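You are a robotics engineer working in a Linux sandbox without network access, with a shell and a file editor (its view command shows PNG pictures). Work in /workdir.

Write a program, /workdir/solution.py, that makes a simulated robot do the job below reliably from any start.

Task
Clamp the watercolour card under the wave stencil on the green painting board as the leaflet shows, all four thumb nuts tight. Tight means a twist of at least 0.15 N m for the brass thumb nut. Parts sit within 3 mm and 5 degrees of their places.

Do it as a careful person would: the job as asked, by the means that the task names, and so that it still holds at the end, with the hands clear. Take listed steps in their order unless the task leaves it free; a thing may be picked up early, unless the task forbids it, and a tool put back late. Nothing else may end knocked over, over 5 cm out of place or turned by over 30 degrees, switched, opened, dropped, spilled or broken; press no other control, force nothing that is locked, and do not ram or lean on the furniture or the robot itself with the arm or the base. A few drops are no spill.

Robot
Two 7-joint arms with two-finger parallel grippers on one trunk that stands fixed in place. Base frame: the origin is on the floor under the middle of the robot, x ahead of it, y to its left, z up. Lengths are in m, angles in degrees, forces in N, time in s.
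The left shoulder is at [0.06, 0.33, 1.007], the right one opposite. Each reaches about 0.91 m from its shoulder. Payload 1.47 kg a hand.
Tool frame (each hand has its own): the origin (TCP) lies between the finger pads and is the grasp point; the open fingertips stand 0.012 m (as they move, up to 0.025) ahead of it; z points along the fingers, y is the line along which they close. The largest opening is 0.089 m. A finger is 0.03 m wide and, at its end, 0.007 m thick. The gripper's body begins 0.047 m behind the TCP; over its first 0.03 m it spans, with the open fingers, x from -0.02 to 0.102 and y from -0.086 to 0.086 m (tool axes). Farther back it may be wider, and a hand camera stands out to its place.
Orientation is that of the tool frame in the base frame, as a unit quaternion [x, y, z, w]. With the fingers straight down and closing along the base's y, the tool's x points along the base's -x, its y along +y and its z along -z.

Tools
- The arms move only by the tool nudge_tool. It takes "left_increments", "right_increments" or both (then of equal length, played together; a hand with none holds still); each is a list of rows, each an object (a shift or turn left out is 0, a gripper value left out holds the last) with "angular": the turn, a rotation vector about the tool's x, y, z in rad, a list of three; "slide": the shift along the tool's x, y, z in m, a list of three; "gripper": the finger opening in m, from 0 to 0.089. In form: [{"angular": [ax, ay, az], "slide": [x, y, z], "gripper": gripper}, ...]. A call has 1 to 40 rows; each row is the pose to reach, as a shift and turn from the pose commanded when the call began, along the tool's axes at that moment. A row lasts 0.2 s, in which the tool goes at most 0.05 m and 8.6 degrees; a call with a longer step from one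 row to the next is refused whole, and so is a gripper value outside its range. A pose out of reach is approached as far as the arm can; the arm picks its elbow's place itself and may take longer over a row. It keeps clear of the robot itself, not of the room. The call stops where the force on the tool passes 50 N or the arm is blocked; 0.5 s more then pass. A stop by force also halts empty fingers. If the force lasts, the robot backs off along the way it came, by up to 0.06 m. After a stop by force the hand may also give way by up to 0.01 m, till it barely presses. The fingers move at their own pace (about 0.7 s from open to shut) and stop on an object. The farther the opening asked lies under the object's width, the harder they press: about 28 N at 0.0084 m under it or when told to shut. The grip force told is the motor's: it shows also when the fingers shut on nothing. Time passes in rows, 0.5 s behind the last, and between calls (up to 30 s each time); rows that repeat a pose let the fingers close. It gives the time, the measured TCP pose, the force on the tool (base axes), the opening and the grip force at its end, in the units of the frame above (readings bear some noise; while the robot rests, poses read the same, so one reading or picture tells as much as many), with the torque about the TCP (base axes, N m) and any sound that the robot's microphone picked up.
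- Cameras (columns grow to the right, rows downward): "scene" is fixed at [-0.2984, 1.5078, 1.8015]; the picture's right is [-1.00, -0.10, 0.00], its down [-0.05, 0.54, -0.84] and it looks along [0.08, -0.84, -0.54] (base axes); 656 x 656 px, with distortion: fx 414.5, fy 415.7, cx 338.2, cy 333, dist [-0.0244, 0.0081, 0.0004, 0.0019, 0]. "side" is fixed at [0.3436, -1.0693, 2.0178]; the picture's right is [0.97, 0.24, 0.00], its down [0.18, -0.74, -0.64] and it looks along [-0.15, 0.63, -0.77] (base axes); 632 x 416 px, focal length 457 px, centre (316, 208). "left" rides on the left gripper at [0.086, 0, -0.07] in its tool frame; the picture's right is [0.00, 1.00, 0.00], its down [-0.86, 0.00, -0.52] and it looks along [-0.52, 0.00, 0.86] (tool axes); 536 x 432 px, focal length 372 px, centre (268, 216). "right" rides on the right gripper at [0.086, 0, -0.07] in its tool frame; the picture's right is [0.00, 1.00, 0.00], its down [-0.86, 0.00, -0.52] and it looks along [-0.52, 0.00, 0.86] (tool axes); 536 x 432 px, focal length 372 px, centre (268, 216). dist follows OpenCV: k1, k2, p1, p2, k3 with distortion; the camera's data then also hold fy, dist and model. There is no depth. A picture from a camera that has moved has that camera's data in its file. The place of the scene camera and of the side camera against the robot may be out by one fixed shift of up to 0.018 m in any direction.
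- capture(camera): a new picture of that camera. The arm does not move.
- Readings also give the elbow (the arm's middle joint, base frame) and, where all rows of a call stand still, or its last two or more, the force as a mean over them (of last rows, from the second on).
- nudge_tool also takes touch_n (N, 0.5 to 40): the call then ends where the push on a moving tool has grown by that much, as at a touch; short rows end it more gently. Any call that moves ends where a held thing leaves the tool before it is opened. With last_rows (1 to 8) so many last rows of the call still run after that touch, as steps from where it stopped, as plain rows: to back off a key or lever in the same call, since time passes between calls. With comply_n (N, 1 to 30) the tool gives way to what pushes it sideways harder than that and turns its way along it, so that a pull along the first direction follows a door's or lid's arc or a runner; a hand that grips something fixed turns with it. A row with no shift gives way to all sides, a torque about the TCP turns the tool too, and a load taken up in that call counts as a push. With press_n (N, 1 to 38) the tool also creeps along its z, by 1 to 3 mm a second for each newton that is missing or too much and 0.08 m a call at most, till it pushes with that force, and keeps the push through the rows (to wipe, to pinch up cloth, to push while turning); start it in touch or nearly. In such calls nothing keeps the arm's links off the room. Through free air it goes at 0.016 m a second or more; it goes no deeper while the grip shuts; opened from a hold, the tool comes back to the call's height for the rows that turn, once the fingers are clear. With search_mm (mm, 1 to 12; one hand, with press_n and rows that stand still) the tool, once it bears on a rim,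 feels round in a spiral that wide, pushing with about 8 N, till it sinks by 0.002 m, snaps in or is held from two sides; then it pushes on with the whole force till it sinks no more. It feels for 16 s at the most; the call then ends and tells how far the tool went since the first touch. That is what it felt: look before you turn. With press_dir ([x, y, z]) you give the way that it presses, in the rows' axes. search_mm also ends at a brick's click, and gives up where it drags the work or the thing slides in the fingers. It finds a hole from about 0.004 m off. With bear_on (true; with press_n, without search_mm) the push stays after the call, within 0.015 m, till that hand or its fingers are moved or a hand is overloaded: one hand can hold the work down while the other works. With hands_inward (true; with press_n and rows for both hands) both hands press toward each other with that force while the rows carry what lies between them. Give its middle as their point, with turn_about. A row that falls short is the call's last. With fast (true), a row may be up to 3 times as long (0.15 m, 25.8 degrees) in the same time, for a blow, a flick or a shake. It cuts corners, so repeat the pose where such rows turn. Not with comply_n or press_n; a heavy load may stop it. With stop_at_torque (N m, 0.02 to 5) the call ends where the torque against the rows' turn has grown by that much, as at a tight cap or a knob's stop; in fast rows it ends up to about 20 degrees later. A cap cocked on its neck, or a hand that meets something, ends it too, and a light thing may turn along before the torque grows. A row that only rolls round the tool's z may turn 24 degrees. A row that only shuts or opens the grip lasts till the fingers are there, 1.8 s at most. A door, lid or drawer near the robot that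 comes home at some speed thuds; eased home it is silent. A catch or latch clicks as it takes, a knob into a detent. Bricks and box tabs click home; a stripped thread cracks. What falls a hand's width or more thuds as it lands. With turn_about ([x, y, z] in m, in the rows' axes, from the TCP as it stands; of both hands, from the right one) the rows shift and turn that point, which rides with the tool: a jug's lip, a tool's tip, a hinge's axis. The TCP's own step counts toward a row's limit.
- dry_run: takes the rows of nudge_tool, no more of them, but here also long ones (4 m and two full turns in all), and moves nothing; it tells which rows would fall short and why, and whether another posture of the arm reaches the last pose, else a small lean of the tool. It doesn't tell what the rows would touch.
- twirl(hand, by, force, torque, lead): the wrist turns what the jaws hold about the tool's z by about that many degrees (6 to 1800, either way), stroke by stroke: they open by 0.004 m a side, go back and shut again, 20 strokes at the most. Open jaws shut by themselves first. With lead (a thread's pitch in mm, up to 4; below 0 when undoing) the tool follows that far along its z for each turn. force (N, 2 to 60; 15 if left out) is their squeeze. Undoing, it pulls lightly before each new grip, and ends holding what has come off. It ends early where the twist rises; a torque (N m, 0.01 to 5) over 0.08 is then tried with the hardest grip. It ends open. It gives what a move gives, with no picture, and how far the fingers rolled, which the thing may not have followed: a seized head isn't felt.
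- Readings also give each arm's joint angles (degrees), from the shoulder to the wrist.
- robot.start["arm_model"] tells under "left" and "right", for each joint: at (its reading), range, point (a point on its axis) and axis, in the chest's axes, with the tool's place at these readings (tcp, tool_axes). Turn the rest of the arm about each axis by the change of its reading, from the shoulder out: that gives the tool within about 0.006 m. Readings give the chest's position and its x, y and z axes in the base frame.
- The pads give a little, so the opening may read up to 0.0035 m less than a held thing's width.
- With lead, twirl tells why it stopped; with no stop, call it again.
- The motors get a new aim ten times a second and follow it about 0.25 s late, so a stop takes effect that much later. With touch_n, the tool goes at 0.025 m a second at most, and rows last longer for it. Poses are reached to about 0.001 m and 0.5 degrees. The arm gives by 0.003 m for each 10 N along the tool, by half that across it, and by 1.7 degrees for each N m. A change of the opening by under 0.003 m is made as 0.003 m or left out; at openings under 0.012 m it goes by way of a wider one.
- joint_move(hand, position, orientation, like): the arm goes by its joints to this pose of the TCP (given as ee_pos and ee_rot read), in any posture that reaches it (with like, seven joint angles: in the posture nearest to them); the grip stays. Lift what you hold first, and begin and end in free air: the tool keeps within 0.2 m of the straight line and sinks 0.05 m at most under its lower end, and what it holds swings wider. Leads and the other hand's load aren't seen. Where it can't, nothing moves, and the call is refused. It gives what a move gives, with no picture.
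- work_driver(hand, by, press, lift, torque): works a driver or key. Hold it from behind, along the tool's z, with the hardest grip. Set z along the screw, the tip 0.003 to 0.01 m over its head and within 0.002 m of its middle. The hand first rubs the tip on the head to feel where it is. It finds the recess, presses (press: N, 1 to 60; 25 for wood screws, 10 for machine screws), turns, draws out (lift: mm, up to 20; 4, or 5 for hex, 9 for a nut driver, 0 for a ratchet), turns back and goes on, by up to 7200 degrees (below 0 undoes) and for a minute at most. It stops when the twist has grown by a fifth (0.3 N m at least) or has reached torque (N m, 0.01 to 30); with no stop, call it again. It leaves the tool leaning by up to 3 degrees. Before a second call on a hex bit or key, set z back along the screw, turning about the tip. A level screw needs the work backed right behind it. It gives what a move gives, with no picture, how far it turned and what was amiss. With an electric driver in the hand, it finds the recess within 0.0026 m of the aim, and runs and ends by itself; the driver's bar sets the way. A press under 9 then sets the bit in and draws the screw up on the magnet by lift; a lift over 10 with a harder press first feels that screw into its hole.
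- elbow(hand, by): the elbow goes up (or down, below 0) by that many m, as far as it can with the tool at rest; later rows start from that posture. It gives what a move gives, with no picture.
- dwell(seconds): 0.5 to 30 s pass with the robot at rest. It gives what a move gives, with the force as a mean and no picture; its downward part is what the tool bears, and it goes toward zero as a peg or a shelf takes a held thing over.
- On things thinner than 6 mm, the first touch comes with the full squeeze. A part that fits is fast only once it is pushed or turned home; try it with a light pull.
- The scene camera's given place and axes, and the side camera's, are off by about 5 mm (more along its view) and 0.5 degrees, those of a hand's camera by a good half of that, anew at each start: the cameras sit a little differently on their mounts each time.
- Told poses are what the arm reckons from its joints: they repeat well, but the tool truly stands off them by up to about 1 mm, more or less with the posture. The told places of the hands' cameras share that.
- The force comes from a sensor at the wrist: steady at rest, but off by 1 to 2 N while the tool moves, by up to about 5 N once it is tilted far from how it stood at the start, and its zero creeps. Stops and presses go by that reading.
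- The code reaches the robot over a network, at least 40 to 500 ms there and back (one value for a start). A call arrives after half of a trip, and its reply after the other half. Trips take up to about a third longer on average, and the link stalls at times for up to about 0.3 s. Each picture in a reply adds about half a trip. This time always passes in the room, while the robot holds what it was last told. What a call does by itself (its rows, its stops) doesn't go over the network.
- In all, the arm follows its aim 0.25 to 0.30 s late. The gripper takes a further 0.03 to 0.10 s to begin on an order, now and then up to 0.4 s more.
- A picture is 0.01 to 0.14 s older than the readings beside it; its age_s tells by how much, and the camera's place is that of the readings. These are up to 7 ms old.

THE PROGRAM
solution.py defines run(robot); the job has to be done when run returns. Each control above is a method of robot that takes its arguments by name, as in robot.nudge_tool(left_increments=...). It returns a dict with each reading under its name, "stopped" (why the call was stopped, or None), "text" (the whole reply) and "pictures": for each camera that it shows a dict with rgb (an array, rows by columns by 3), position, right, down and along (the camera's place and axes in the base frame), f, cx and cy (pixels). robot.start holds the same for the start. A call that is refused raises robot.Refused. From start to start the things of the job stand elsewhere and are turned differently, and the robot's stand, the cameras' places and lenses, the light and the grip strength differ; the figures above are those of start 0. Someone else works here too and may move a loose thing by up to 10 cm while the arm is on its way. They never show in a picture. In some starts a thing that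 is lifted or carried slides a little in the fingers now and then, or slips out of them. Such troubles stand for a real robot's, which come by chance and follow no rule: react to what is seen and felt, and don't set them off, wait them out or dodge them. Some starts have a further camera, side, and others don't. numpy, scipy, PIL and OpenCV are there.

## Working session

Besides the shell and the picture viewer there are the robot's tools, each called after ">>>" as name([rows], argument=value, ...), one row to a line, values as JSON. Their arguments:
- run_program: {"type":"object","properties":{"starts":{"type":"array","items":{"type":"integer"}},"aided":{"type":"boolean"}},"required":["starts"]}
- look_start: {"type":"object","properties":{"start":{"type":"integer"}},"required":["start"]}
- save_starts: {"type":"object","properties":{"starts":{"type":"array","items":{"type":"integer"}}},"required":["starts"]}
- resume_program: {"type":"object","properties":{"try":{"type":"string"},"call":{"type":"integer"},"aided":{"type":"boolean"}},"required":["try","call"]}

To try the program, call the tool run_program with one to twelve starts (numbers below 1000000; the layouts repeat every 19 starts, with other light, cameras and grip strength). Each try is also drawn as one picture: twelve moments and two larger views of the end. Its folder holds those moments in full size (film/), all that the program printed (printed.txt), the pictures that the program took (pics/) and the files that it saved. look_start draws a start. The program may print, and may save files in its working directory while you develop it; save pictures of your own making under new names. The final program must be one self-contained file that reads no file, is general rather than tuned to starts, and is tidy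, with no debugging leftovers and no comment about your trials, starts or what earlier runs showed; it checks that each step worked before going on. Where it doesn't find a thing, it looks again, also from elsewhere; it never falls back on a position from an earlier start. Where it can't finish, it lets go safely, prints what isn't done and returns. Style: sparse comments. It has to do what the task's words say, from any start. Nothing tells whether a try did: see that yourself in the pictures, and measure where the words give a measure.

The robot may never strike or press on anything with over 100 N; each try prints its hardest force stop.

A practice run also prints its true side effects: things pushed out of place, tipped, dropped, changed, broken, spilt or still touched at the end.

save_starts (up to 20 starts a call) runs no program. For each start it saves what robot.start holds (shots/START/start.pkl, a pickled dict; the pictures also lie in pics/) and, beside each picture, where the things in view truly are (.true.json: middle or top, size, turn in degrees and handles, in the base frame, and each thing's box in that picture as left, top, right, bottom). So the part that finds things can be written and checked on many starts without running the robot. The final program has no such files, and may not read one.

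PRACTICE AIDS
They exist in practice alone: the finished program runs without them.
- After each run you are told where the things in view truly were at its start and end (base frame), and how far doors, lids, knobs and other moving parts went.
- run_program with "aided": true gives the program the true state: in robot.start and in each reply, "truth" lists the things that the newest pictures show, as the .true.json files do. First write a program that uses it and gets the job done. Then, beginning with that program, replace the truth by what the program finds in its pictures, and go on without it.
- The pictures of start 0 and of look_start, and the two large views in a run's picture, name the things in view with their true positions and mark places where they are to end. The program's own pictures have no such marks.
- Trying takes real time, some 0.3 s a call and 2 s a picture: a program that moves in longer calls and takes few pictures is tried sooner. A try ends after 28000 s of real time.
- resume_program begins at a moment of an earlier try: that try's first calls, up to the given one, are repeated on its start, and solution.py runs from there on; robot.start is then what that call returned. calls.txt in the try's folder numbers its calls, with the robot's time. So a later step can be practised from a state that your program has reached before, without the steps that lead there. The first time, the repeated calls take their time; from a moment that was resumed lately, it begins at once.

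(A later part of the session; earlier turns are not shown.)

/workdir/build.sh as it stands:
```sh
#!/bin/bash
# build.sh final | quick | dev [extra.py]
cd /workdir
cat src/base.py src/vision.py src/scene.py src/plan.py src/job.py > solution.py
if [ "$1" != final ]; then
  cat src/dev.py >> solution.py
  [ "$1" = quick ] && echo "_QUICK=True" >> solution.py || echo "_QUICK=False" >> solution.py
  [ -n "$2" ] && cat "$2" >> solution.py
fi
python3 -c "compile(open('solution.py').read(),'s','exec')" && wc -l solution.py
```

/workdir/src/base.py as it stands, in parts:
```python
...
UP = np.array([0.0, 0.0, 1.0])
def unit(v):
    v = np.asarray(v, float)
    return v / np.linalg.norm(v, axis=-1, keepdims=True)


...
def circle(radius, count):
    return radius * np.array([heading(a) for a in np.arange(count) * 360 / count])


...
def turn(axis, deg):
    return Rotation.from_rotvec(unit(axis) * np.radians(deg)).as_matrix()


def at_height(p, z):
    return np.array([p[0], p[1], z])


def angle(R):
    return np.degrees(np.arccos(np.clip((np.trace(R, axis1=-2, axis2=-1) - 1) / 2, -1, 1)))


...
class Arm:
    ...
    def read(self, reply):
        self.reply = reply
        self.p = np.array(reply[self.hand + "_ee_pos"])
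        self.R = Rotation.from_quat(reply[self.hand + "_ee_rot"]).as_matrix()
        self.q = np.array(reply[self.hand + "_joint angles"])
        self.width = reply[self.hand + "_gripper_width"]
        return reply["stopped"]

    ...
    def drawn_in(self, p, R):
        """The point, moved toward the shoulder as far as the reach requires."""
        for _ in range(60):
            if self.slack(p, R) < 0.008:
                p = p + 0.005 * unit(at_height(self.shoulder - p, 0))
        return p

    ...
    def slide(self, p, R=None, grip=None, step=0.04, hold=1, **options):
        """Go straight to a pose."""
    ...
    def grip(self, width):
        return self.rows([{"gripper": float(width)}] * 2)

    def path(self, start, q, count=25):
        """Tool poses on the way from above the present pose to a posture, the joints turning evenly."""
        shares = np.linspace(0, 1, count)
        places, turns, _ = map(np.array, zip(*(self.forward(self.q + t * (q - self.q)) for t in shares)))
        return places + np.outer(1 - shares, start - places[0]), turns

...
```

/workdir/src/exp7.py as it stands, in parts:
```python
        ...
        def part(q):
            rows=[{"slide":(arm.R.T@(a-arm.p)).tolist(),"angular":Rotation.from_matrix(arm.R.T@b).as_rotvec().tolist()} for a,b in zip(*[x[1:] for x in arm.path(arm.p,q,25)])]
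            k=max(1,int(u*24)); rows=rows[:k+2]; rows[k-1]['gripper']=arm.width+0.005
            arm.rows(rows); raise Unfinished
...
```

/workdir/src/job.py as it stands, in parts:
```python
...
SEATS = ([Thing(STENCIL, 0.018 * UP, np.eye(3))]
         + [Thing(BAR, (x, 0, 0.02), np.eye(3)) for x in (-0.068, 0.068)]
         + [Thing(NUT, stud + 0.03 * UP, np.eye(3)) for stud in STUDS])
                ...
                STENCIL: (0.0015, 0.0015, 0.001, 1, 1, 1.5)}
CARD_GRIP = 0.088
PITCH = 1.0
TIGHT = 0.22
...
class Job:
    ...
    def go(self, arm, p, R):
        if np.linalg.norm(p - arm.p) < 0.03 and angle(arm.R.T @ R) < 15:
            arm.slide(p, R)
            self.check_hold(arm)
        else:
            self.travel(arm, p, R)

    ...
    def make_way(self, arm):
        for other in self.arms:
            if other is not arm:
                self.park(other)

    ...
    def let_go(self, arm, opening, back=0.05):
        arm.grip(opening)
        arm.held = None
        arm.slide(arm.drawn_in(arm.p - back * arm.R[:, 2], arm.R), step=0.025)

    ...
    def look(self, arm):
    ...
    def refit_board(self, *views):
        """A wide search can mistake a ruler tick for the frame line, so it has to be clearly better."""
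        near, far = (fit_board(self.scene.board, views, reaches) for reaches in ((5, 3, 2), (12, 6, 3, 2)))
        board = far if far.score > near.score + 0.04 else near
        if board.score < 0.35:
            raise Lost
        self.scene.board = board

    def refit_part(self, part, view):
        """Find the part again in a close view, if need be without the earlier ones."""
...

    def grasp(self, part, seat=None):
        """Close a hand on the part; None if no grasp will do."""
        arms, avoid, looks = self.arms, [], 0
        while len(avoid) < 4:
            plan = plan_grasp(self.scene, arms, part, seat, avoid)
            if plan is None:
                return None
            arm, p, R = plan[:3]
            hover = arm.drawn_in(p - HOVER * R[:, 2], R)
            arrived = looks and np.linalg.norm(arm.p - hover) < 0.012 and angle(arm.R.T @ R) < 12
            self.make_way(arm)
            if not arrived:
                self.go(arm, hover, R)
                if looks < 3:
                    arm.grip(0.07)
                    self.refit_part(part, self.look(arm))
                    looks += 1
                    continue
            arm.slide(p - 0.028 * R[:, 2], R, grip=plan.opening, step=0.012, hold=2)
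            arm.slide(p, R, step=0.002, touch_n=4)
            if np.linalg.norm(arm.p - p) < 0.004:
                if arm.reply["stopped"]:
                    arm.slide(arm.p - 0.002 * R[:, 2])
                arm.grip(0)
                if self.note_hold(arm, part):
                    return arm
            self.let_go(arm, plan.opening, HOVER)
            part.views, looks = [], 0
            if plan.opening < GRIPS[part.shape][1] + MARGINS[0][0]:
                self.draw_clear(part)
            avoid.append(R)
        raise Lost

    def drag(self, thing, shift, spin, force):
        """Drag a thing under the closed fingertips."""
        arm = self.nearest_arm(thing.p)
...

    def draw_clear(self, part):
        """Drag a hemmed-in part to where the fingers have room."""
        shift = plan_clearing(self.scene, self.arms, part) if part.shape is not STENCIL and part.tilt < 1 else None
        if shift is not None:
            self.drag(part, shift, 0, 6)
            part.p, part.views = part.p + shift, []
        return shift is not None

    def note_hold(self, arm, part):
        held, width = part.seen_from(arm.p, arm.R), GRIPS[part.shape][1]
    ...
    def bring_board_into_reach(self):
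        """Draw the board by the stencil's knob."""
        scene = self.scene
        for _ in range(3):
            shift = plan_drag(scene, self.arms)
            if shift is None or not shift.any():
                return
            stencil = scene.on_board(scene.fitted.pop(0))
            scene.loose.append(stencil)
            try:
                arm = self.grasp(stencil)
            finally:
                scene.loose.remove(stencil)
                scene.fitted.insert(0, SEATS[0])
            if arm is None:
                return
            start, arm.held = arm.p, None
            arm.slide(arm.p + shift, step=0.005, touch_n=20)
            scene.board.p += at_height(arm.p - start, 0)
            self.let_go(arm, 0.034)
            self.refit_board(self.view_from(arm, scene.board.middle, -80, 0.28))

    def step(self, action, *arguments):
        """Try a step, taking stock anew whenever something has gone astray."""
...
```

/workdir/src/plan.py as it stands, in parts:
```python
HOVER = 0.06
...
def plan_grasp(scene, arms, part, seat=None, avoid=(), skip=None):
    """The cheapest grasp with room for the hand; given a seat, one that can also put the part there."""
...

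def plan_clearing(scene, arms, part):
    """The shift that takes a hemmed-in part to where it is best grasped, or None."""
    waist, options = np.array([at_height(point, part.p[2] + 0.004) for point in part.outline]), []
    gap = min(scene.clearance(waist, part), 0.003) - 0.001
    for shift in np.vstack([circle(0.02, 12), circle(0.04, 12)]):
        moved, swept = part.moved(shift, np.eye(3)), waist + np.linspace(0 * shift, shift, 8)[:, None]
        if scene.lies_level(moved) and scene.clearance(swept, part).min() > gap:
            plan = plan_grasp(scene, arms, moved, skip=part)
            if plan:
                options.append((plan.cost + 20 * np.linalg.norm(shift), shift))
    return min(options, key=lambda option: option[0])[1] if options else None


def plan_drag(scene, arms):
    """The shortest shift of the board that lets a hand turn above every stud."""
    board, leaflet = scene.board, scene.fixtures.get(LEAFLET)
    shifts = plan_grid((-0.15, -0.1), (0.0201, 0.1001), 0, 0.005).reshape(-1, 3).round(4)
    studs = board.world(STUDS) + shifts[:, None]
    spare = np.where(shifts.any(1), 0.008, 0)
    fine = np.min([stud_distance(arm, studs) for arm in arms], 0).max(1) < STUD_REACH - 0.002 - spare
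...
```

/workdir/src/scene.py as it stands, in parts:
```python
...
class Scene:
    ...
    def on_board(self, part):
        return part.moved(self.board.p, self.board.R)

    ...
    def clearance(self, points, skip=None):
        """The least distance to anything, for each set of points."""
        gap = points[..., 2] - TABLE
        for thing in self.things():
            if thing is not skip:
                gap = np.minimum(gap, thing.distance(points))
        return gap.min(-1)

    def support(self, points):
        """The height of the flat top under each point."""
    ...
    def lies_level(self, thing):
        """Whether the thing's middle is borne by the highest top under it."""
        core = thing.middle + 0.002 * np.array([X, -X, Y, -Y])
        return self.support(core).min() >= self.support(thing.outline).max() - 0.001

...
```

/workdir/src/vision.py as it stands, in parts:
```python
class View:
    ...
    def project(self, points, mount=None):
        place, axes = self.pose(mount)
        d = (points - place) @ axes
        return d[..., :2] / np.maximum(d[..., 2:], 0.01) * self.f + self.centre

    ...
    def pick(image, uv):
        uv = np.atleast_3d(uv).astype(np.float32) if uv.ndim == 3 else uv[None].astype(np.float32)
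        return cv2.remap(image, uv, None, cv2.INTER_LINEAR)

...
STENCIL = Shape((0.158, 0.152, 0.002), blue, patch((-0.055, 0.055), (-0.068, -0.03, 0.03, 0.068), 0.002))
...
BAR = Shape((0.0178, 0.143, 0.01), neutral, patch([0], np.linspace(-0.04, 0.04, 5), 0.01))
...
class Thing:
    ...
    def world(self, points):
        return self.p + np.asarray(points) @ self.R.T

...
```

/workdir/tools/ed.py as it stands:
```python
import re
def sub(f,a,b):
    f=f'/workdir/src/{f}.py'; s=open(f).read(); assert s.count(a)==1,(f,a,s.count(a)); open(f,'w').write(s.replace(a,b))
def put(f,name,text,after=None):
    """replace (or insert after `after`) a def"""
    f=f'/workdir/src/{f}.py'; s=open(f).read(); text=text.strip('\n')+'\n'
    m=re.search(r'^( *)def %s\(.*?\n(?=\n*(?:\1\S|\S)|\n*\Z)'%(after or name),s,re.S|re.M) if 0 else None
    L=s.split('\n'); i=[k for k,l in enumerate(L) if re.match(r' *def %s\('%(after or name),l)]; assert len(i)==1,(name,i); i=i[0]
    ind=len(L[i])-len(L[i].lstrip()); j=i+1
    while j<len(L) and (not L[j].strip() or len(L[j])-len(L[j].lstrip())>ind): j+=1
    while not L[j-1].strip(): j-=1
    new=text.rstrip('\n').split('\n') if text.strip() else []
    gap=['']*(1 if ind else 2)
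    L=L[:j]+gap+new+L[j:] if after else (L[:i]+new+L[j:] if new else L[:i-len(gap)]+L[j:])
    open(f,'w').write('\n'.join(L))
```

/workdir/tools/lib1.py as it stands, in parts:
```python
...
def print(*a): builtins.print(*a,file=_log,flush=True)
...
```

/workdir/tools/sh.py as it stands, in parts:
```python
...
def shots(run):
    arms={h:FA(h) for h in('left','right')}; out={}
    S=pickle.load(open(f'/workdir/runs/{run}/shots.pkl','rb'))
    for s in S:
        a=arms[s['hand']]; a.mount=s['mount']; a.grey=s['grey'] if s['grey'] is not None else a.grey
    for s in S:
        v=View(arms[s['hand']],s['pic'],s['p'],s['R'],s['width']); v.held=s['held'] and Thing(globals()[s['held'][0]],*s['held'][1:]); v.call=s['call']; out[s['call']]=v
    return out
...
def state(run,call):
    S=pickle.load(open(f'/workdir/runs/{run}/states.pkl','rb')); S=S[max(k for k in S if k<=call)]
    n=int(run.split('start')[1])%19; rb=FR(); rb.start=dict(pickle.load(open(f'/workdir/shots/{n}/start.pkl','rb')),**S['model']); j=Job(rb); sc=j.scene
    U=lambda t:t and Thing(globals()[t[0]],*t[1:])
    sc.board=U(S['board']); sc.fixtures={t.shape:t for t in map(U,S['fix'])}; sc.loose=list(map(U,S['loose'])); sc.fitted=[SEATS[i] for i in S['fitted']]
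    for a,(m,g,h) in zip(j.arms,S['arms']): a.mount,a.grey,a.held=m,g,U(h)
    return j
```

```bash
cd /workdir && for r in 031_start101 031_start106 031_start110 032_start112; do echo == $r; tools/lg $r 0 99999 125 | awk '/fit_part \(<BAR/{c=1} /fit_part \(<NUT/{c=0} c' | grep -v "refit_board\|^ <\|take_stock\|lower_over\|line_up (\|refit_held" | head -34; done
```

```text
== 031_start101
232#125 > fit_part (<BAR [-68. 0. 20.] y0.0 t0.0 s0.00>)
232#125 > pick_up (<BAR [ 600.7 -201.2 748. ] y90.0 t0.0 s0.68> <BAR [-68. 0. 20.] y0.0 t0.0 s0.00>)
245#132 = refit_part <BAR [ 601.7 -201.9 748. ] y89.9 t0.0 s0.80> 0.80
259#134 = rows [touch_n] right [ 601.8 -202.2 775.1] R(y180 t0) F[-0.1 0.3 0.4] w36.1 J3 5 J7 16 
260#135 = note_hold True <BAR [-0.3 0. 27.4] y-90.0 t179.7 s0.80> w17.9
269#143 = rows [touch_n] right [590.3 -27.5 801.3] R(y179 t0) F[ 1.2 0.3 -0.7] w17.9 J3 7 J7 35 r9 TOUCH
271#144 = rows [press_n, press_dir] right [590.5 -27.1 787.5] R(y179 t0) F[ 1. -0.5 3. ] w17.9 J3 7 J7 35 
282#150 = check_seated <BAR [589. -26.2 759.8] y88.8 t0.0 s0.67>
282#150 > fit_part (<BAR [68. 0. 20.] y0.0 t0.0 s0.00>)
282#150 > pick_up (<BAR [ 498.1 -120. 744.8] y102.4 t24.5 s0.54> <BAR [68. 0. 20.] y0.0 t0.0 s0.00>)
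289#155 = refit_part <BAR [ 497.2 -120.8 744. ] y102.7 t26.5 s0.56> 0.72
299#157 = rows [touch_n] right [ 494.3 -105.3 773.6] R(y13 t26) F[0. 0.2 0.2] w25.5 J3 25 J7 -127 
300#158 = note_hold True <BAR [ 0.5 0. 33.6] y90.0 t180.0 s0.56> w17.9
311#168 = rows [touch_n] right [594.4 109.5 811.1] R(y-1 t1) F[ 0.3 -0.4 1. ] w17.9 J3 14 J7 -134 r7 TOUCH
330#169 = rows [press_n, press_dir, search_mm] right [592.5 104.6 792.8] R(y-1 t1) F[0.3 1.5 3.4] w17.9 J3 15 J7 -135 
338#176 = check_seated <BAR [592. 105.1 760.4] y89.3 t0.0 s0.71>
== 031_start106
241#121 > fit_part (<BAR [-68. 0. 20.] y0.0 t0.0 s0.00>)
241#121 > pick_up (<BAR [630.7 -89.5 748. ] y116.9 t0.0 s0.65> <BAR [-68. 0. 20.] y0.0 t0.0 s0.00>)
256#128 = refit_part <BAR [630.8 -89.3 748. ] y116.8 t0.0 s0.78> 0.78
270#130 = rows [touch_n] right [631.2 -89.3 775.3] R(y-153 t0) F[-0.1 -0.1 0.3] w35.8 J3 8 J7 0 
272#131 = note_hold True <BAR [-0.3 0. 27.4] y-90.0 t179.9 s0.78> w17.9
285#139 = rows [touch_n] right [647.5 54.1 787.5] R(y180 t0) F[0.3 0.2 1.7] w17.9 J3 4 J7 35 
295#145 = check_seated <BAR [647. 54.7 760.2] y89.7 t0.0 s0.64>
295#145 > fit_part (<BAR [68. 0. 20.] y0.0 t0.0 s0.00>)
295#145 > pick_up (<BAR [ 478. -118.1 744.1] y173.6 t23.7 s0.64> None)
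302#150 = refit_part <BAR [ 477.8 -117.6 740.7] y-6.1 t18.9 s0.69> 0.75
308#153 = refit_part <BAR [ 479.4 -117.8 740.5] y173.8 t9.3 s0.74> 0.80
318#155 = rows [touch_n] right [ 481. -118. 767.8] R(y-96 t1) F[-0.4 -0.3 0.2] w35.8 J3 19 J7 -50 
320#156 = note_hold True <BAR [-0.1 -0. 27.4] y-90.0 t179.9 s0.74> w17.9
322#158 = line_up None right [ 480.4 -118.8 817.5] R(y-96 t1) F[-0.2 -0.3 -0.6] w17.9 J3 21 J7 -53 
322#158 > set_down (right <BAR [68. 0. 20.] y0.0 t0.0 s0.00>)
332#163 = rows [touch_n] right [608.8 -61.3 776. ] R(y-180 t0) F[-0.1 -0.1 -0.1] w17.9 J3 4 J7 28 r10 TOUCH
335#165 > pick_up (<BAR [608.6 -61.6 748. ] y90.0 t0.0 s0.50> <BAR [68. 0. 20.] y0.0 t0.0 s0.00>)
349#172 = refit_part <BAR [606.9 -61.2 748. ] y90.3 t0.0 s0.79> 0.79
356#174 = rows [touch_n] left [606.9 -61.4 775.3] R(y-180 t0) F[ 0. -0.3 -0.5] w35.5 J3 6 J7 38 
357#175 = note_hold True <BAR [-0. 0. 27.4] y-90.0 t180.0 s0.79> w17.9
371#183 = rows [touch_n] left [646.5 189.3 787.5] R(y180 t0) F[-0.1 -0.5 -0.1] w17.9 J3 3 J7 15 r25 TOUCH
380#189 = check_seated <BAR [646.8 190.1 760.3] y89.6 t0.0 s0.67>
== 031_start110
438#210 > fit_part (<BAR [-68. 0. 20.] y0.0 t0.0 s0.00>)
438#210 > pick_up (<BAR [ 494.7 -164.6 745.5] y152.1 t4.2 s0.61> <BAR [-68. 0. 20.] y0.0 t0.0 s0.00>)
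453#217 = refit_part <BAR [ 495.1 -165. 745.9] y152.0 t5.4 s0.65> 0.69
458#220 = refit_part <BAR [ 495.1 -165. 745.8] y151.9 t5.8 s0.69> 0.77
468#222 = rows [touch_n] right [ 492.2 -166.7 775.6] R(y-118 t6) F[-0.3 0.1 -0.1] w36.1 J3 -1 J7 -40 
470#223 = note_hold True <BAR [ 0.6 0. 30.1] y-90.0 t179.8 s0.69> w18.0
484#231 = rows [touch_n] right [647.3 -41.8 792.2] R(y-174 t0) F[-0.5 -0.5 0. ] w18.0 J3 -8 J7 17 r25 TOUCH
494#237 = check_seated <BAR [647.9 -40.9 760.4] y95.6 t0.0 s0.67>
494#237 > fit_part (<BAR [68. 0. 20.] y0.0 t0.0 s0.00>)
494#237 > pick_up (<BAR [ 642. -329.3 740. ] y93.1 t0.0 s0.70> <BAR [68. 0. 20.] y0.0 t0.0 s0.00>)
504#242 = refit_part <BAR [ 641.8 -329.2 740. ] y93.1 t0.0 s0.82> 0.82
511#245 = refit_part <BAR [ 641.5 -329.4 740. ] y93.1 t0.0 s0.81> 0.81
519#248 = refit_part <BAR [ 641.7 -329.1 740. ] y93.1 t0.0 s0.83> 0.83
532#251 = rows [touch_n] right [ 626.6 -329.6 767.6] R(y-177 t0) F[-0.2 -0.7 -0.6] w25.5 J3 -12 J7 -9 
533#252 = note_hold True <BAR [15.1 0. 27.7] y-90.0 t180.0 s0.83> w18.0
535#253 = rows [] right [ 627.1 -329.8 817.8] R(y-177 t0) F[-0.3 -0.9 -0.6] w0.0 J3 -12 J7 -8 r5 the held thing left the tool
535#253 ! pick_up Lost line 1175
535#253 ! fit_part Lost line 1175
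535#253 > survey ()
579#287 > fit_part (<BAR [68. 0. 20.] y0.0 t0.0 s0.00>)
579#287 > pick_up (<BAR [ 636.2 -308.7 744.4] y90.0 t30.4 s0.61> None)
623#295 = refit_part <BAR [ 636.1 -308.4 744.5] y90.2 t31.4 s0.61> 0.62
635#297 = rows [touch_n] right [ 636. -318.1 774.3] R(y-180 t15) F[ 0.8 -0.5 -0.8] w36.1 J3 -13 J7 -25 
636#298 = rows [] right [ 635.6 -317.8 774.4] R(y-180 t15) F[ 0.3 -0.1 -0.4] w0.0 J3 -13 J7 -25 r2 the held thing left the to
636#298 = note_hold False None w0.0
650#306 ! refit_part Lost line 1291
650#306 ! pick_up Lost line 1291
650#306 ! fit_part Lost line 1291
650#306 > survey ()
701#341 > fit_part (<BAR [68. 0. 20.] y0.0 t0.0 s0.00>)
701#341 > pick_up (<BAR [ 640.1 -338.5 740. ] y96.2 t0.0 s0.70> <BAR [68. 0. 20.] y0.0 t0.0 s0.00>)
744#349 = refit_part <BAR [ 639.8 -338.4 740. ] y96.2 t0.0 s0.79> 0.79
753#351 = rows [touch_n] right [ 625.6 -339.8 767. ] R(y-174 t0) F[ 0.1 -0.2 -1. ] w36.1 J3 -2 J7 -8 
755#352 = note_hold True <BAR [14.2 0. 27.3] y-90.0 t179.9 s0.79> w18.0
== 032_start112
266#144 > fit_part (<BAR [-68. 0. 20.] y0.0 t0.0 s0.00>)
266#144 > pick_up (<BAR [ 669.8 -263.1 748. ] y96.2 t0.0 s0.73> <BAR [-68. 0. 20.] y0.0 t0.0 s0.00>)
281#152 = refit_part <BAR [ 669.9 -263.2 748. ] y96.2 t0.0 s0.78> 0.78
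292#154 = rows [touch_n] right [ 669.6 -263.9 775.3] R(y-174 t0) F[-0.3 -0.2 0. ] w36.0 J3 -2 J7 -1 
293#155 = note_hold True <BAR [ 0.1 0. 27.5] y-90.0 t179.8 s0.78> w18.0
308#163 = rows [touch_n] right [648.9 34.6 787.4] R(y-175 t0) F[-0.2 0. 1.7] w18.0 J3 1 J7 28 
318#169 = check_seated <BAR [649.5 34.3 760.1] y94.5 t0.0 s0.66>
318#169 > fit_part (<BAR [68. 0. 20.] y0.0 t0.0 s0.00>)
318#169 > pick_up (<BAR [538.5 -82.5 743.8] y95.5 t29.4 s0.47> None)
325#174 = refit_part <BAR [538.4 -82.7 744. ] y95.4 t30.8 s0.51> 0.66
337#176 = rows [touch_n] right [537.2 -74.1 774.3] R(y6 t15) F[-0.1 0. -0.2] w36.0 J3 25 J7 -131 
338#177 = note_hold False None w0.0
358#188 = refit_part <BAR [538.5 -59. 740. ] y95.3 t0.0 s0.83> 0.83
373#195 = refit_part <BAR [537.1 -59.9 740. ] y95.2 t0.0 s0.81> 0.81
380#197 = rows [touch_n] right [537.3 -60. 767. ] R(y-175 t0) F[-0.3 -0.1 -0.1] w30.0 J3 8 J7 29 
381#198 = note_hold True <BAR [-0.3 0. 27.1] y-90.0 t179.8 s0.81> w18.0
383#200 = line_up None right [537. -59.8 816.9] R(y-175 t0) F[-0.2 -0.1 -0.7] w18.0 J3 9 J7 28 
383#200 > set_down (right <BAR [68. 0. 20.] y0.0 t0.0 s0.00>)
390#204 = rows [touch_n] right [ 618.4 -123. 775.1] R(y180 t0) F[-0.1 -0.3 1.4] w18.0 J3 6 J7 24 
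393#206 > pick_up (<BAR [ 618.7 -123.6 748. ] y89.6 t0.0 s0.50> <BAR [68. 0. 20.] y0.0 t0.0 s0.00>)
407#214 ! refit_part Lost line 1305
407#214 ! pick_up Lost line 1305
407#214 ! fit_part Lost line 1305
407#214 > survey ()
457#251 > fit_part (<BAR [68. 0. 20.] y0.0 t0.0 s0.00>)
457#251 > pick_up (<BAR [ 647.8 -115.7 748. ] y90.2 t0.0 s0.71> <BAR [68. 0. 20.] y0.0 t0.0 s0.00>)
493#256 = refit_part <BAR [ 649. -115.2 748. ] y90.2 t0.0 s0.81> 0.81
503#258 = rows [touch_n] left [ 645.5 -115.6 777.7] R(y-180 t10) F[-0.1 0.5 0.3] w35.6 J3 14 J7 49 
504#259 = note_hold True <BAR [-1.7 0. 30. ] y-90.0 t170.0 s0.81> w18.0
518#268 = rows [touch_n] left [637. 170.2 789.7] R(y-175 t10) F[-0.3 0.5 0.7] w18.0 J3 12 J7 34 r25 TOUCH
528#275 = check_seated <BAR [640.8 170.5 760.7] y94.7 t0.0 s0.66>
```

```bash
cd /workdir && python3 - <<'E'
import sys; sys.path.insert(0,'tools')
from ed import *
put('plan','plan_clearing','''
def plan_clearing(scene, arms, part):
    """Where a hemmed-in part can be dragged to lie flat and be grasped better, or None."""
    if part.shape is STENCIL or part.tilt > (40 if part.shape is BAR else 1):
        return None
    flat = part
    if part.tilt > 1:
        flat = Thing(BAR, at_height(part.p, scene.support(part.outline).min()), turn(UP, part.yaw))
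    waist, present = np.array([at_height(p, flat.p[2] + 0.004) for p in flat.outline]), plan_grasp(scene, arms, part)
    gap = min(scene.clearance(waist, part), 0.003) - 0.001
    options = [(present.cost if present else np.inf, None)]
    for shift in np.vstack([circle(0.02, 12), circle(0.04, 12)]):
        moved, swept = flat.moved(shift, np.eye(3)), waist + np.linspace(0 * shift, shift, 8)[:, None]
        if scene.lies_level(moved) and scene.clearance(swept, part).min() > gap:
            plan = plan_grasp(scene, arms, moved, skip=part)
            if plan:
                options.append((plan.cost + 20 * np.linalg.norm(shift), moved))
    return min(options, key=lambda option: option[0])[1]
''')
put('job','draw_clear','''
    def draw_clear(self, part):
        """Drag a hemmed-in part to where the fingers have room."""
        goal = plan_clearing(self.scene, self.arms, part)
        if goal:
            self.drag(part, goal.p - part.p, 0, 6)
            part.p, part.R, part.views = goal.p, goal.R, []
        return goal is not None
''')
put('job','grasp','''
    def grasp(self, part, seat=None):
        """Close a hand on the part; None if no grasp will do."""
        avoid, looks, dragged = [], 0, False
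        while len(avoid) < 4:
            plan = plan_grasp(self.scene, self.arms, part, seat, avoid)
            if plan is None:
                return None
            arm, p, R = plan[:3]
            hover = arm.drawn_in(p - HOVER * R[:, 2], R)
            arrived = looks and np.linalg.norm(arm.p - hover) < 0.012 and angle(arm.R.T @ R) < 12
            self.make_way(arm)
            if not arrived:
                self.go(arm, hover, R)
                if looks < 3:
                    arm.grip(0.07)
                    self.refit_part(part, self.look(arm))
                    looks += 1
                    continue
            if not dragged and (avoid or (part.shape is BAR and plan.cost > AWKWARD)) and self.draw_clear(part):
                looks, dragged = 0, True
                continue
            arm.slide(p - 0.028 * R[:, 2], R, grip=plan.opening, step=0.012, hold=2)
            arm.slide(p, R, step=0.002, touch_n=4)
            if np.linalg.norm(arm.p - p) < 0.004:
                if arm.reply["stopped"]:
                    arm.slide(arm.p - 0.002 * R[:, 2])
                arm.grip(0)
                if self.note_hold(arm, part):
                    return arm
            self.let_go(arm, plan.opening, HOVER)
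            part.views, looks, dragged = [], 0, False
            avoid.append(R)
        raise Lost
''')
sub('job','CARD_GRIP = 0.088\n','AWKWARD = 5\nCARD_GRIP = 0.088\n')
E
for r in 032_start107 032_start112; do tools/lg $r 0 99999 130 | grep -B3 -A6 "plan_drag" | tail -22 | grep -v "^ <"; echo; done
```

```text
 twirl right lead: 0.7600, torque: 0.22} {794.0, 7, TQ} [0.5846, 0.095, 0.8007] [-0.02, 0.0, -0.01]
1167#319 = refit_board <BOARD [643.1 32.5 740. ] y95.6 t0.0 s0.78>
1167#319 = check_seated <NUT [584.4 95.2 769.9] y95.6 t0.0 s0.63>
1167#319 = plan_drag [-10. 0. 0.]
1185#327 ! refit_part Lost line 1305
1185#327 > survey ()
1235#363 = take_stock <LEAFLET [844.6 118. 740. ] y-87.5 t63.0 s0.00>

232#121 = rows [touch_n] left [663.3 95.8 788.6] R(y65 t0) F[-0.3 0.4 0.4] w15.6 J3 19 J7 -85 r27 TOUCH
245#129 = refit_board <BOARD [663.6 94.8 740. ] y94.9 t0.0 s0.82>
245#129 = check_seated <STENCIL [664.9 95. 758.3] y95.0 t0.0 s0.67>
245#129 = plan_drag [-25. 10. 0.]
250#134 = refit_part <STENCIL [664.9 95. 758.1] y95.0 t0.5 s0.68> 0.68
256#136 = rows [touch_n] left [665.7 95. 788. ] R(y-100 t1) F[-0.2 0.1 0.3] w33.6 J3 -12 J7 95 
257#137 = note_hold True <STENCIL [ 0.5 -0. 29.5] y-15.1 t179.8 s0.68> w16.0
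259#138 = rows [touch_n] left [643.1 104.4 789.7] R(y-100 t0) F[ 4.4 -1.6 0.5] w16.0 J3 -13 J7 94 
266#144 = refit_board <BOARD [645.8 102.7 740. ] y94.7 t0.0 s0.81>
266#144 > fit_part (<BAR [-68. 0. 20.] y0.0 t0.0 s0.00>)
--
1444#472 = rows [touch_n] left [693.9 175.3 801.7] R(y-39 t0) F[-0.1 0.9 -0.2] w36.0 J3 -17 J7 147 
1444#472 > tighten (left <NUT [ 68. -52. 30.] y0.0 t0.0 s0.00>)
 twirl left lead: 0.6399, torque: 0.22} {21.0, 2, TQ} [0.6932, 0.1748, 0.8012] [-0.09, -0.03, 0.02]
1459#475 = plan_drag [-10. 0. 0.]
1464#480 = refit_part <STENCIL [651.3 116.6 763.8] y4.9 t0.0 s0.41> 0.41
1467#483 ! refit_part Lost line 1305
1467#483 > survey ()
1516#519 = take_stock <LEAFLET [824. -52. 740.] y-82.5 t63.0 s0.00>
```

```bash
cd /workdir && python3 - <<'E'
import sys; sys.path.insert(0,'tools')
from ed import *
sub('job','def grasp(self, part, seat=None):','def grasp(self, part, seat=None, refit=None):')
sub('job','''                    self.refit_part(part, self.look(arm))
''','''                    (refit or self.refit_part)(part, self.look(arm))
''')
sub('job','arm = self.grasp(stencil)\n','arm = self.grasp(stencil, refit=self.refit_with_board)\n')
put('job','refit_with_board','''
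    def refit_with_board(self, stencil, view):
        self.refit_board(view)
        stencil.p = self.scene.on_board(SEATS[0]).p
''',after='refit_part')
sub('job','''            arm.slide(arm.p + shift, step=0.005, touch_n=20)
''','''            arm.slide(arm.p + shift + DRAG_LAG * unit(shift), step=0.005, touch_n=20)
''')
sub('job','CARD_GRIP = 0.088\n','DRAG_LAG = 0.004\nCARD_GRIP = 0.088\n')
E
for d in runs/03[12]_*; do grep -A12 "= plan_drag" $d/log.txt | grep "plan_drag\|refit_board" | head -2 | sed 's/.*= //' | tr '\n' ' '; grep -B3 -m1 "= plan_drag" $d/log.txt | grep refit_board | sed 's/.*= refit_board/from/' | tr '\n' ' '; echo; done | grep plan | sed 's/  */ /g' | cut -c1-170
```

```text
plan_drag [-80. 15. 0.] refit_board <BOARD [625.7 -41.4 740. ] y82.6 t0.0 s0.80> from <BOARD [704.5 -54.6 740. ] y81.8 t0.0 s0.82> 
plan_drag [-10. -5. 0.] refit_board <BOARD [604.6 26.5 740. ] y122.8 t0.0 s0.82> from <BOARD [609.1 29.4 740. ] y122.5 t0.0 s0.82> 
plan_drag [-15. 0. 0.] refit_board <BOARD [642.1 27.3 740. ] y95.2 t0.0 s0.82> from <BOARD [651.6 27.5 740. ] y95.3 t0.0 s0.82> 
plan_drag [-75. -25. 0.] refit_board <BOARD [616.4 -46.3 740. ] y152.2 t0.0 s0.82> from <BOARD [683.1 -22.9 740. ] y152.2 t0.0 s0.80> 
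plan_drag [-10. 0. 0.] from <BOARD [643.1 32.5 740. ] y95.6 t0.0 s0.78> 
plan_drag [-25. 10. 0.] refit_board <BOARD [645.8 102.7 740. ] y94.7 t0.0 s0.81> from <BOARD [663.6 94.8 740. ] y94.9 t0.0 s0.82> 
plan_drag [-40. 5. 0.] refit_board <BOARD [642.1 101. 740. ] y170.3 t0.0 s0.81> from <BOARD [676.6 95.7 740. ] y170.0 t0.0 s0.79> 
plan_drag [-75. 20. 0.] refit_board <BOARD [634.3 -40.7 740. ] y82.0 t0.0 s0.82> from <BOARD [704.1 -53.5 740. ] y81.9 t0.0 s0.82> 
```

```bash
cd /workdir && cat > src/exp9.py <<'E'
def _EXP(j):
    j.step(j.fit_part, SEATS[len(j.scene.fitted)])
E
./build.sh dev src/exp9.py && tools/resume 032_start119 219; sed -n 215,222p runs/032_start119/calls.txt | cut -c1-100
```

```text
1890 solution.py
215 405.3 s nudge_tool
216 406.6 s nudge_tool
217 411.3 s nudge_tool
218 412.3 s nudge_tool
219 412.3 s capture
220 414.2 s elbow
221 417.0 s nudge_tool
222 418.0 s nudge_tool
```

>>> resume_program(try="032_start119", call=219)

```text
start 119: the program ran to its end; ended at 494 s after 46 calls; force stops 0; side effects: none; picture: runs/034_start119/film.png
truly, at the start (base frame, m): green painting board middle [0.703, -0.055, 0.759], turned -98.0 degrees; stiff watercolour card middle [0.763, 0.167, 0.806], turned 177.0 degrees; wave stencil middle [0.641, 0.173, 0.767], turned -93.0 degrees; clamp bar middle [0.607, -0.21, 0.75], turned 71.0 degrees; clamp bar middle [0.536, -0.339, 0.745], turned -174.0 degrees; brass thumb nut middle [0.588, -0.43, 0.747], turned -87.0 degrees; brass thumb nut middle [0.635, -0.292, 0.755], turned -11.0 degrees; brass thumb nut middle [0.654, -0.431, 0.747], turned 50.0 degrees; brass thumb nut middle [0.741, -0.247, 0.755], turned 44.0 degrees; clamp board middle [0.65, -0.315, 0.744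], turned -90.0 degrees; stencil rest middle [0.669, 0.172, 0.754], turned -93.0 degrees; large blue pan middle [0.747, -0.532, 0.748], turned -88.0 degrees
truly, at the end (base frame, m): green painting board middle [0.634, -0.04, 0.759], turned -98.0 degrees; stiff watercolour card middle [0.634, -0.04, 0.757], turned -98.0 degrees; wave stencil middle [0.633, -0.039, 0.769], turned -98.0 degrees; clamp bar middle [0.624, -0.107, 0.765], turned 82.0 degrees; clamp bar middle [0.644, 0.027, 0.765], turned -98.0 degrees; brass thumb nut middle [0.588, -0.43, 0.747], turned -87.0 degrees; brass thumb nut middle [0.635, -0.292, 0.755], turned -11.0 degrees; brass thumb nut middle [0.654, -0.431, 0.747], turned 50.0 degrees; brass thumb nut middle [0.741, -0.247, 0.755], turned 44.0 degrees
```

```bash
cd /workdir && tools/lg 034_start119 0 9999 140 | head -30; ./build.sh dev src/exp9.py && tools/resume 032_start112 169
```

```text
413#1 > fit_part (<BAR [68. 0. 20.] y0.0 t0.0 s0.00>)
413#1 > pick_up (<BAR [ 536.8 -339.3 740. ] y5.7 t0.0 s0.67> <BAR [68. 0. 20.] y0.0 t0.0 s0.00>)
420#6 = refit_part <BAR [ 536.5 -339.3 740. ] y5.5 t0.0 s0.77> 0.77
424#9 = refit_part <BAR [ 536.6 -339.2 740. ] y5.5 t0.0 s0.73> 0.73
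428#12 = refit_part <BAR [ 536.7 -339.2 740. ] y5.5 t0.0 s0.75> 0.75
428#12 > draw_clear (<BAR [ 536.7 -339.2 740. ] y5.5 t0.0 s0.75>)
428#12 > drag (<BAR [ 536.7 -339.2 740. ] y5.5 t0.0 s0.75> [-20. 0. 0.] 0 6)
443#18 = rows [touch_n] right [ 537.1 -339.1 774.2] R(y-121 t0) F[ 0.6 -0.4 -0.1] w0.0 J3 8 J7 -56 r10 TOUCH
450#19 = rows [press_n] right [ 519.7 -339.9 774.3] R(y-121 t0) F[ 2. -1.1 5.2] w0.0 J3 8 J7 -57 
457#25 = refit_part <BAR [ 518.2 -340.1 740. ] y5.2 t0.0 s0.83> 0.83
464#27 = rows [touch_n] right [ 517.8 -340.2 767.3] R(y-85 t0) F[ 0.1 -0.4 -0.2] w36.0 J3 11 J7 -91 
465#28 = note_hold True <BAR [ 0.2 0. 27.3] y90.0 t180.0 s0.83> w17.9
466#30 = refit_held <BAR [ 0.5 0.7 26.8] y90.1 t179.6 s0.64> pitch -0.4
472#34 = refit_held <BAR [ 0.3 0.4 26.7] y90.0 t179.5 s0.67> pitch -0.5
472#34 = refit_board <BOARD [634.8 -40. 740. ] y82.0 t0.0 s0.56>
474#36 = line_up ([644.4 26.9 786.7] R(y-8 t0)) right [644.3 26.9 808.3] R(y-8 t0) F[ 0.4 -0.1 -0.8] w17.9 J3 26 J7 -130 
474#36 > lower_over_studs (right <BAR [68. 0. 20.] y0.0 t0.0 s0.00> [644.4 26.9 786.7] R(y-8 t0))
480#37 = rows [touch_n] right [644.3 26.7 787.3] R(y-8 t0) F[ 0.4 -0.7 0. ] w17.9 J3 25 J7 -130 r25 TOUCH
488#44 = refit_board <BOARD [634.4 -40.5 740. ] y82.0 t0.0 s0.66>
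488#44 = check_seated <BAR [644.4 26.4 760.6] y81.7 t0.0 s0.72>
488#44 > finish ()
end 494.4 cpu 13.1097
1890 solution.py
```

>>> resume_program(try="032_start112", call=169)

```text
start 112: the program ran to its end; ended at 610 s after 133 calls; force stops 0; side effects: none; picture: runs/035_start112/film.png
truly, at the start (base frame, m): green painting board middle [0.662, 0.095, 0.759], turned 95.0 degrees; stiff watercolour card middle [0.717, 0.314, 0.806], turned -178.0 degrees; wave stencil middle [0.595, 0.311, 0.767], turned -88.0 degrees; clamp bar middle [0.538, -0.08, 0.749], turned -84.0 degrees; clamp bar middle [0.67, -0.263, 0.753], turned -84.0 degrees; brass thumb nut middle [0.553, -0.154, 0.755], turned -31.0 degrees; brass thumb nut middle [0.664, -0.202, 0.755], turned -159.0 degrees; brass thumb nut middle [0.486, -0.156, 0.747], turned -83.0 degrees; brass thumb nut middle [0.761, -0.198, 0.747], turned 98.0 degrees; clamp board middle [0.618, -0.178, 0.744], turned -90.0 degrees; stencil rest middle [0.623, 0.312, 0.754], turned -88.0 degrees; large blue pan middle [0.697, -0.382, 0.748], turned -88.0 degrees; large red pan middle [0.697, -0.442, 0.748], turned -94.0 degrees; large pink pan middle [0.77, -0.382, 0.748], turned -84.0 degrees; large green pan middle [0.697, -0.502, 0.748], turned -84.0 degrees; large black pan middle [0.77, -0.442, 0.748], turned -87.0 degrees
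truly, at the end (base frame, m): green painting board middle [0.641, 0.102, 0.759], turned 96.0 degrees; stiff watercolour card middle [0.642, 0.102, 0.757], turned -84.0 degrees; wave stencil middle [0.642, 0.103, 0.769], turned -85.0 degrees; clamp bar middle [0.634, 0.171, 0.765], turned -84.0 degrees; clamp bar middle [0.649, 0.034, 0.765], turned -85.0 degrees; brass thumb nut middle [0.552, -0.153, 0.755], turned -31.0 degrees; brass thumb nut middle [0.664, -0.202, 0.755], turned -159.0 degrees; brass thumb nut middle [0.486, -0.156, 0.747], turned -83.0 degrees; brass thumb nut middle [0.761, -0.198, 0.747], turned 98.0 degrees; large green pan middle [0.697, -0.502, 0.748], turned -84.0 degrees; large red pan middle [0.697, -0.442, 0.748], turned -94.0 degrees
```

```bash
cd /workdir && tools/lg 035_start112 0 9999 140 | grep -v "refit_held\|^ <NUT\|^ <REST" | head -50
```

```text
319#1 > fit_part (<BAR [68. 0. 20.] y0.0 t0.0 s0.00>)
319#1 > pick_up (<BAR [538.5 -82.5 743.8] y95.5 t29.4 s0.47> None)
328#6 = refit_part <BAR [538. -83.1 745.1] y95.5 t35.5 s0.68> 0.68
328#6 > draw_clear (<BAR [538. -83.1 745.1] y95.5 t35.5 s0.68>)
328#6 > drag (<BAR [538. -83.1 745.1] y95.5 t35.5 s0.68> [-20. 34.6 -5.1] 0 6)
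343#12 = rows [touch_n] right [537.3 -76.7 781.8] R(y-92 t0) F[-0.2 -0.1 0. ] w0.0 J3 14 J7 -53 r8 TOUCH
350#13 = rows [press_n] right [519.6 -43.4 773.9] R(y-92 t0) F[ 1. -2.2 6.4] w0.0 J3 15 J7 -48 
367#23 = refit_part <BAR [525.1 -46. 740. ] y95.4 t0.0 s0.81> 0.81
382#29 = refit_part <BAR [523.7 -46.7 740. ] y95.4 t0.0 s0.82> 0.82
390#31 = rows [touch_n] right [524.5 -46.3 767.5] R(y-175 t0) F[-0.2 -0.2 0.3] w36.0 J3 12 J7 33 
391#32 = note_hold True <BAR [-0.6 0. 27.6] y-90.0 t179.8 s0.82> w18.0
393#34 = line_up None right [523.8 -46.5 816.9] R(y-175 t0) F[-0.3 -0.1 -0.5] w18.0 J3 13 J7 32 
393#34 > set_down (right <BAR [68. 0. 20.] y0.0 t0.0 s0.00>)
402#39 = rows [touch_n] right [ 619.3 -123.3 775.6] R(y180 t0) F[-0.2 -0.1 0.1] w18.0 J3 9 J7 26 
405#41 > pick_up (<BAR [ 618.7 -123.6 748. ] y89.6 t0.0 s0.50> <BAR [68. 0. 20.] y0.0 t0.0 s0.00>)
420#49 ! refit_part Lost line 1317
420#49 ! pick_up Lost line 1317
420#49 ! fit_part Lost line 1317
420#49 > survey ()
473#85 = take_stock <LEAFLET [823.4 -48. 740. ] y-82.5 t63.0 s0.00>
 <PLATE [ 618.3 -178.5 740. ] y89.7 t0.0 s0.72>
 <BAR [ 562. -123. 748.] y89.5 t0.0 s0.72>
 <BOARD [645.4 102.3 740. ] y94.7 t0.0 s0.80>
 <STENCIL [645.4 102.3 758. ] y94.7 t0.0 s0.00>
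 <BAR [650.9 34.5 760. ] y94.7 t0.0 s0.00>
473#85 > fit_part (<BAR [68. 0. 20.] y0.0 t0.0 s0.00>)
473#85 > pick_up (<BAR [ 562. -123. 748.] y89.5 t0.0 s0.72> <BAR [68. 0. 20.] y0.0 t0.0 s0.00>)
509#90 = refit_part <BAR [ 563.7 -122.5 748. ] y89.5 t0.0 s0.72> 0.72
509#90 > draw_clear (<BAR [ 563.7 -122.5 748. ] y89.5 t0.0 s0.72>)
509#90 > drag (<BAR [ 563.7 -122.5 748. ] y89.5 t0.0 s0.72> [-10. 17.3 0. ] 0 6)
534#100 = rows [touch_n] right [ 563.7 -121.9 782. ] R(y-118 t0) F[-0.2 0. 0.2] w0.0 J3 5 J7 -37 r10 TOUCH
541#101 = rows [press_n] right [ 556. -105.5 782.1] R(y-118 t0) F[ 1.5 -1.8 5.6] w0.0 J3 5 J7 -35 
557#110 = refit_part <BAR [ 554.3 -105.7 748. ] y89.6 t0.0 s0.76> 0.76
564#112 = rows [touch_n] left [ 554.8 -106.1 775.2] R(y180 t0) F[-0.2 0.3 0.4] w35.6 J3 18 J7 50 
565#113 = note_hold True <BAR [-0.7 0. 27.3] y-90.0 t179.7 s0.76> w18.0
572#120 = refit_board <BOARD [646.3 102.4 740. ] y94.8 t0.0 s0.58>
575#122 = line_up ([640.8 170.9 786.9] R(y-175 t0)) left [641. 171.4 807.8] R(y-175 t0) F[-0.3 0.5 -0.4] w18.0 J3 15 J7 27 
575#122 > lower_over_studs (left <BAR [68. 0. 20.] y0.0 t0.0 s0.00> [640.8 170.9 786.9] R(y-175 t0))
577#123 = rows [touch_n] left [641.4 170.6 803.6] R(y-175 t0) F[ 0. 0.4 -0.2] w18.0 J3 15 J7 27 r7 TOUCH
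595#124 = rows [press_n, press_dir, search_mm] left [635.8 171.2 786.3] R(y-175 t1) F[-1.6 -4.4 5.2] w18.0 J3 14 J7 28 
605#131 = refit_board <BOARD [642.4 102.3 740. ] y95.6 t0.0 s0.68>
605#131 = check_seated <BAR [635.3 170.9 760.4] y95.6 t0.0 s0.65>
605#131 > finish ()
end 610.0 cpu 53.3291
```

```bash
cd /workdir && cat > /tmp/c.py <<'E'
import sys,json; sys.path.insert(0,'/workdir/tools')
from sh import *
S=shots('032_start119')
j=state('032_start119',142); b=j.scene.board
# top-down rectification of the board with the stencil on it
c=[k for k in S if 120<=k<=142]
ims=[]
for k in (126,142):
    v=S[k]; bb=state('032_start119',114).scene.board if k==126 else b
    g=np.dstack([*np.meshgrid(np.linspace(-.11,.11,550),np.linspace(.11,-.11,550)),np.full((550,550),.02)])
    ims.append(v.pick(v.rgb,v.project(bb.world(g)))[...,::-1].astype(np.uint8))
im=cv2.imread('start0/pics/000_scene.png'); print(im.shape)
cv2.imwrite('view/a.png',np.hstack(ims))
print(open('shots/0/pics/000_scene.true.json').read()[:1800])
E
python3 /tmp/c.py; ls view pics | head -60
```

```text
(656, 656, 3)
{"time_s": 0.0, "things": [{"name": "green painting board", "centre": [0.647, 0.035, 0.759], "size": [0.19, 0.2, 0.038], "yaw": -91.0, "tilt": 0, "foot_top_z": [0.74, 0.777], "box": [131, 327, 189, 356]}, {"name": "stiff watercolour card", "centre": [0.689, 0.255, 0.806], "size": [0.108, 0.14, 0.002], "yaw": 173.0, "tilt": 88, "foot_top_z": [0.752, 0.86], "box": [106, 339, 136, 378]}, {"name": "wave stencil", "centre": [0.568, 0.27, 0.767], "size": [0.158, 0.152, 0.022], "yaw": -97.0, "tilt": 0, "foot_top_z": [0.756, 0.778], "box": [124, 359, 179, 388]}, {"name": "clamp bar", "centre": [0.535, -0.102, 0.745], "size": [0.018, 0.144, 0.01], "yaw": -79.0, "tilt": 0, "foot_top_z": [0.74, 0.75], "box":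 [179, 324, 211, 330]}, {"name": "clamp bar", "centre": [0.591, -0.182, 0.753], "size": [0.018, 0.144, 0.01], "yaw": -96.0, "tilt": 0, "foot_top_z": [0.748, 0.758], "box": [175, 313, 204, 319]}, {"name": "brass thumb nut", "centre": [0.595, -0.322, 0.755], "size": [0.026, 0.025, 0.014], "yaw": -127.0, "tilt": 0, "foot_top_z": [0.748, 0.762]}, {"name": "brass thumb nut", "centre": [0.502, -0.26, 0.751], "size": [0.026, 0.025, 0.014], "yaw": 144.0, "tilt": 46, "foot_top_z": [0.734, 0.767]}, {"name": "brass thumb nut", "centre": [0.65, -0.331, 0.755], "size": [0.026, 0.025, 0.014], "yaw": 99.0, "tilt": 0, "foot_top_z": [0.748, 0.762]}, {"name": "brass thumb nut", "centre": [0.709, -0.264, 0.751], "size": [0.026, 0.025, 0.014], "yaw": -112.0, "tilt": 42, "foot_top_z": [0.736, 0.766]}, {"name": "stencil rest", "centre": [0.596, 0.267, 0.754], "size": [0.19, 0.22, 0.028], "yaw": -97.0, "tilt": 0, "foot_top_z": [0.74, 0.768], "box": [108, 355, 183, 394]}]}
pics:

view:
a.png
b.png
b0.png
b1.png
cal.pkl
layouts.png
t1.txt
```

View /workdir/view/a.png

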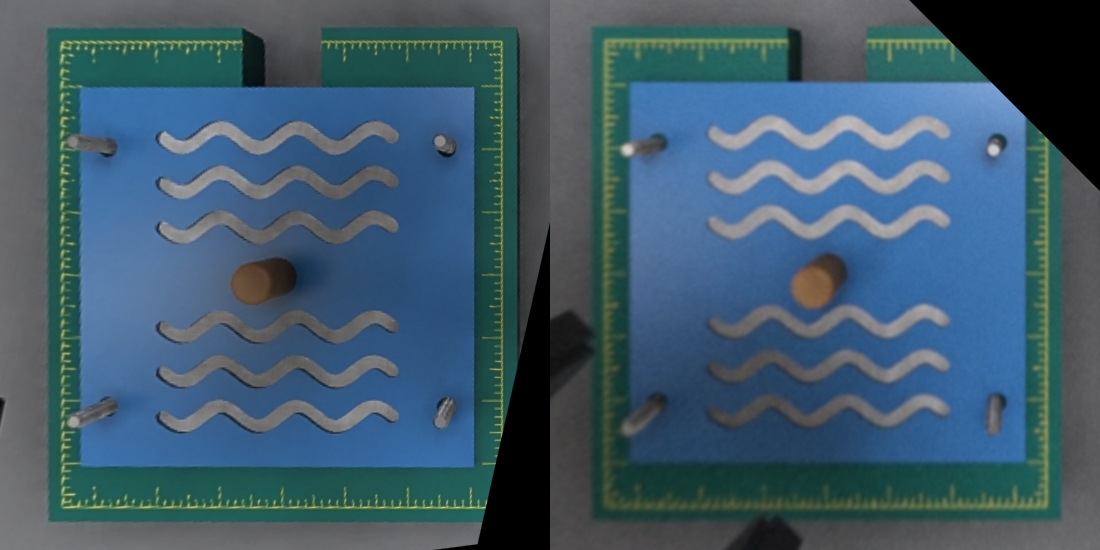

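```bash
cd /workdir && ./build.sh dev && awk 'length>120' src/{base,vision,scene,plan,job}.py
```

```text
1888 solution.py
```

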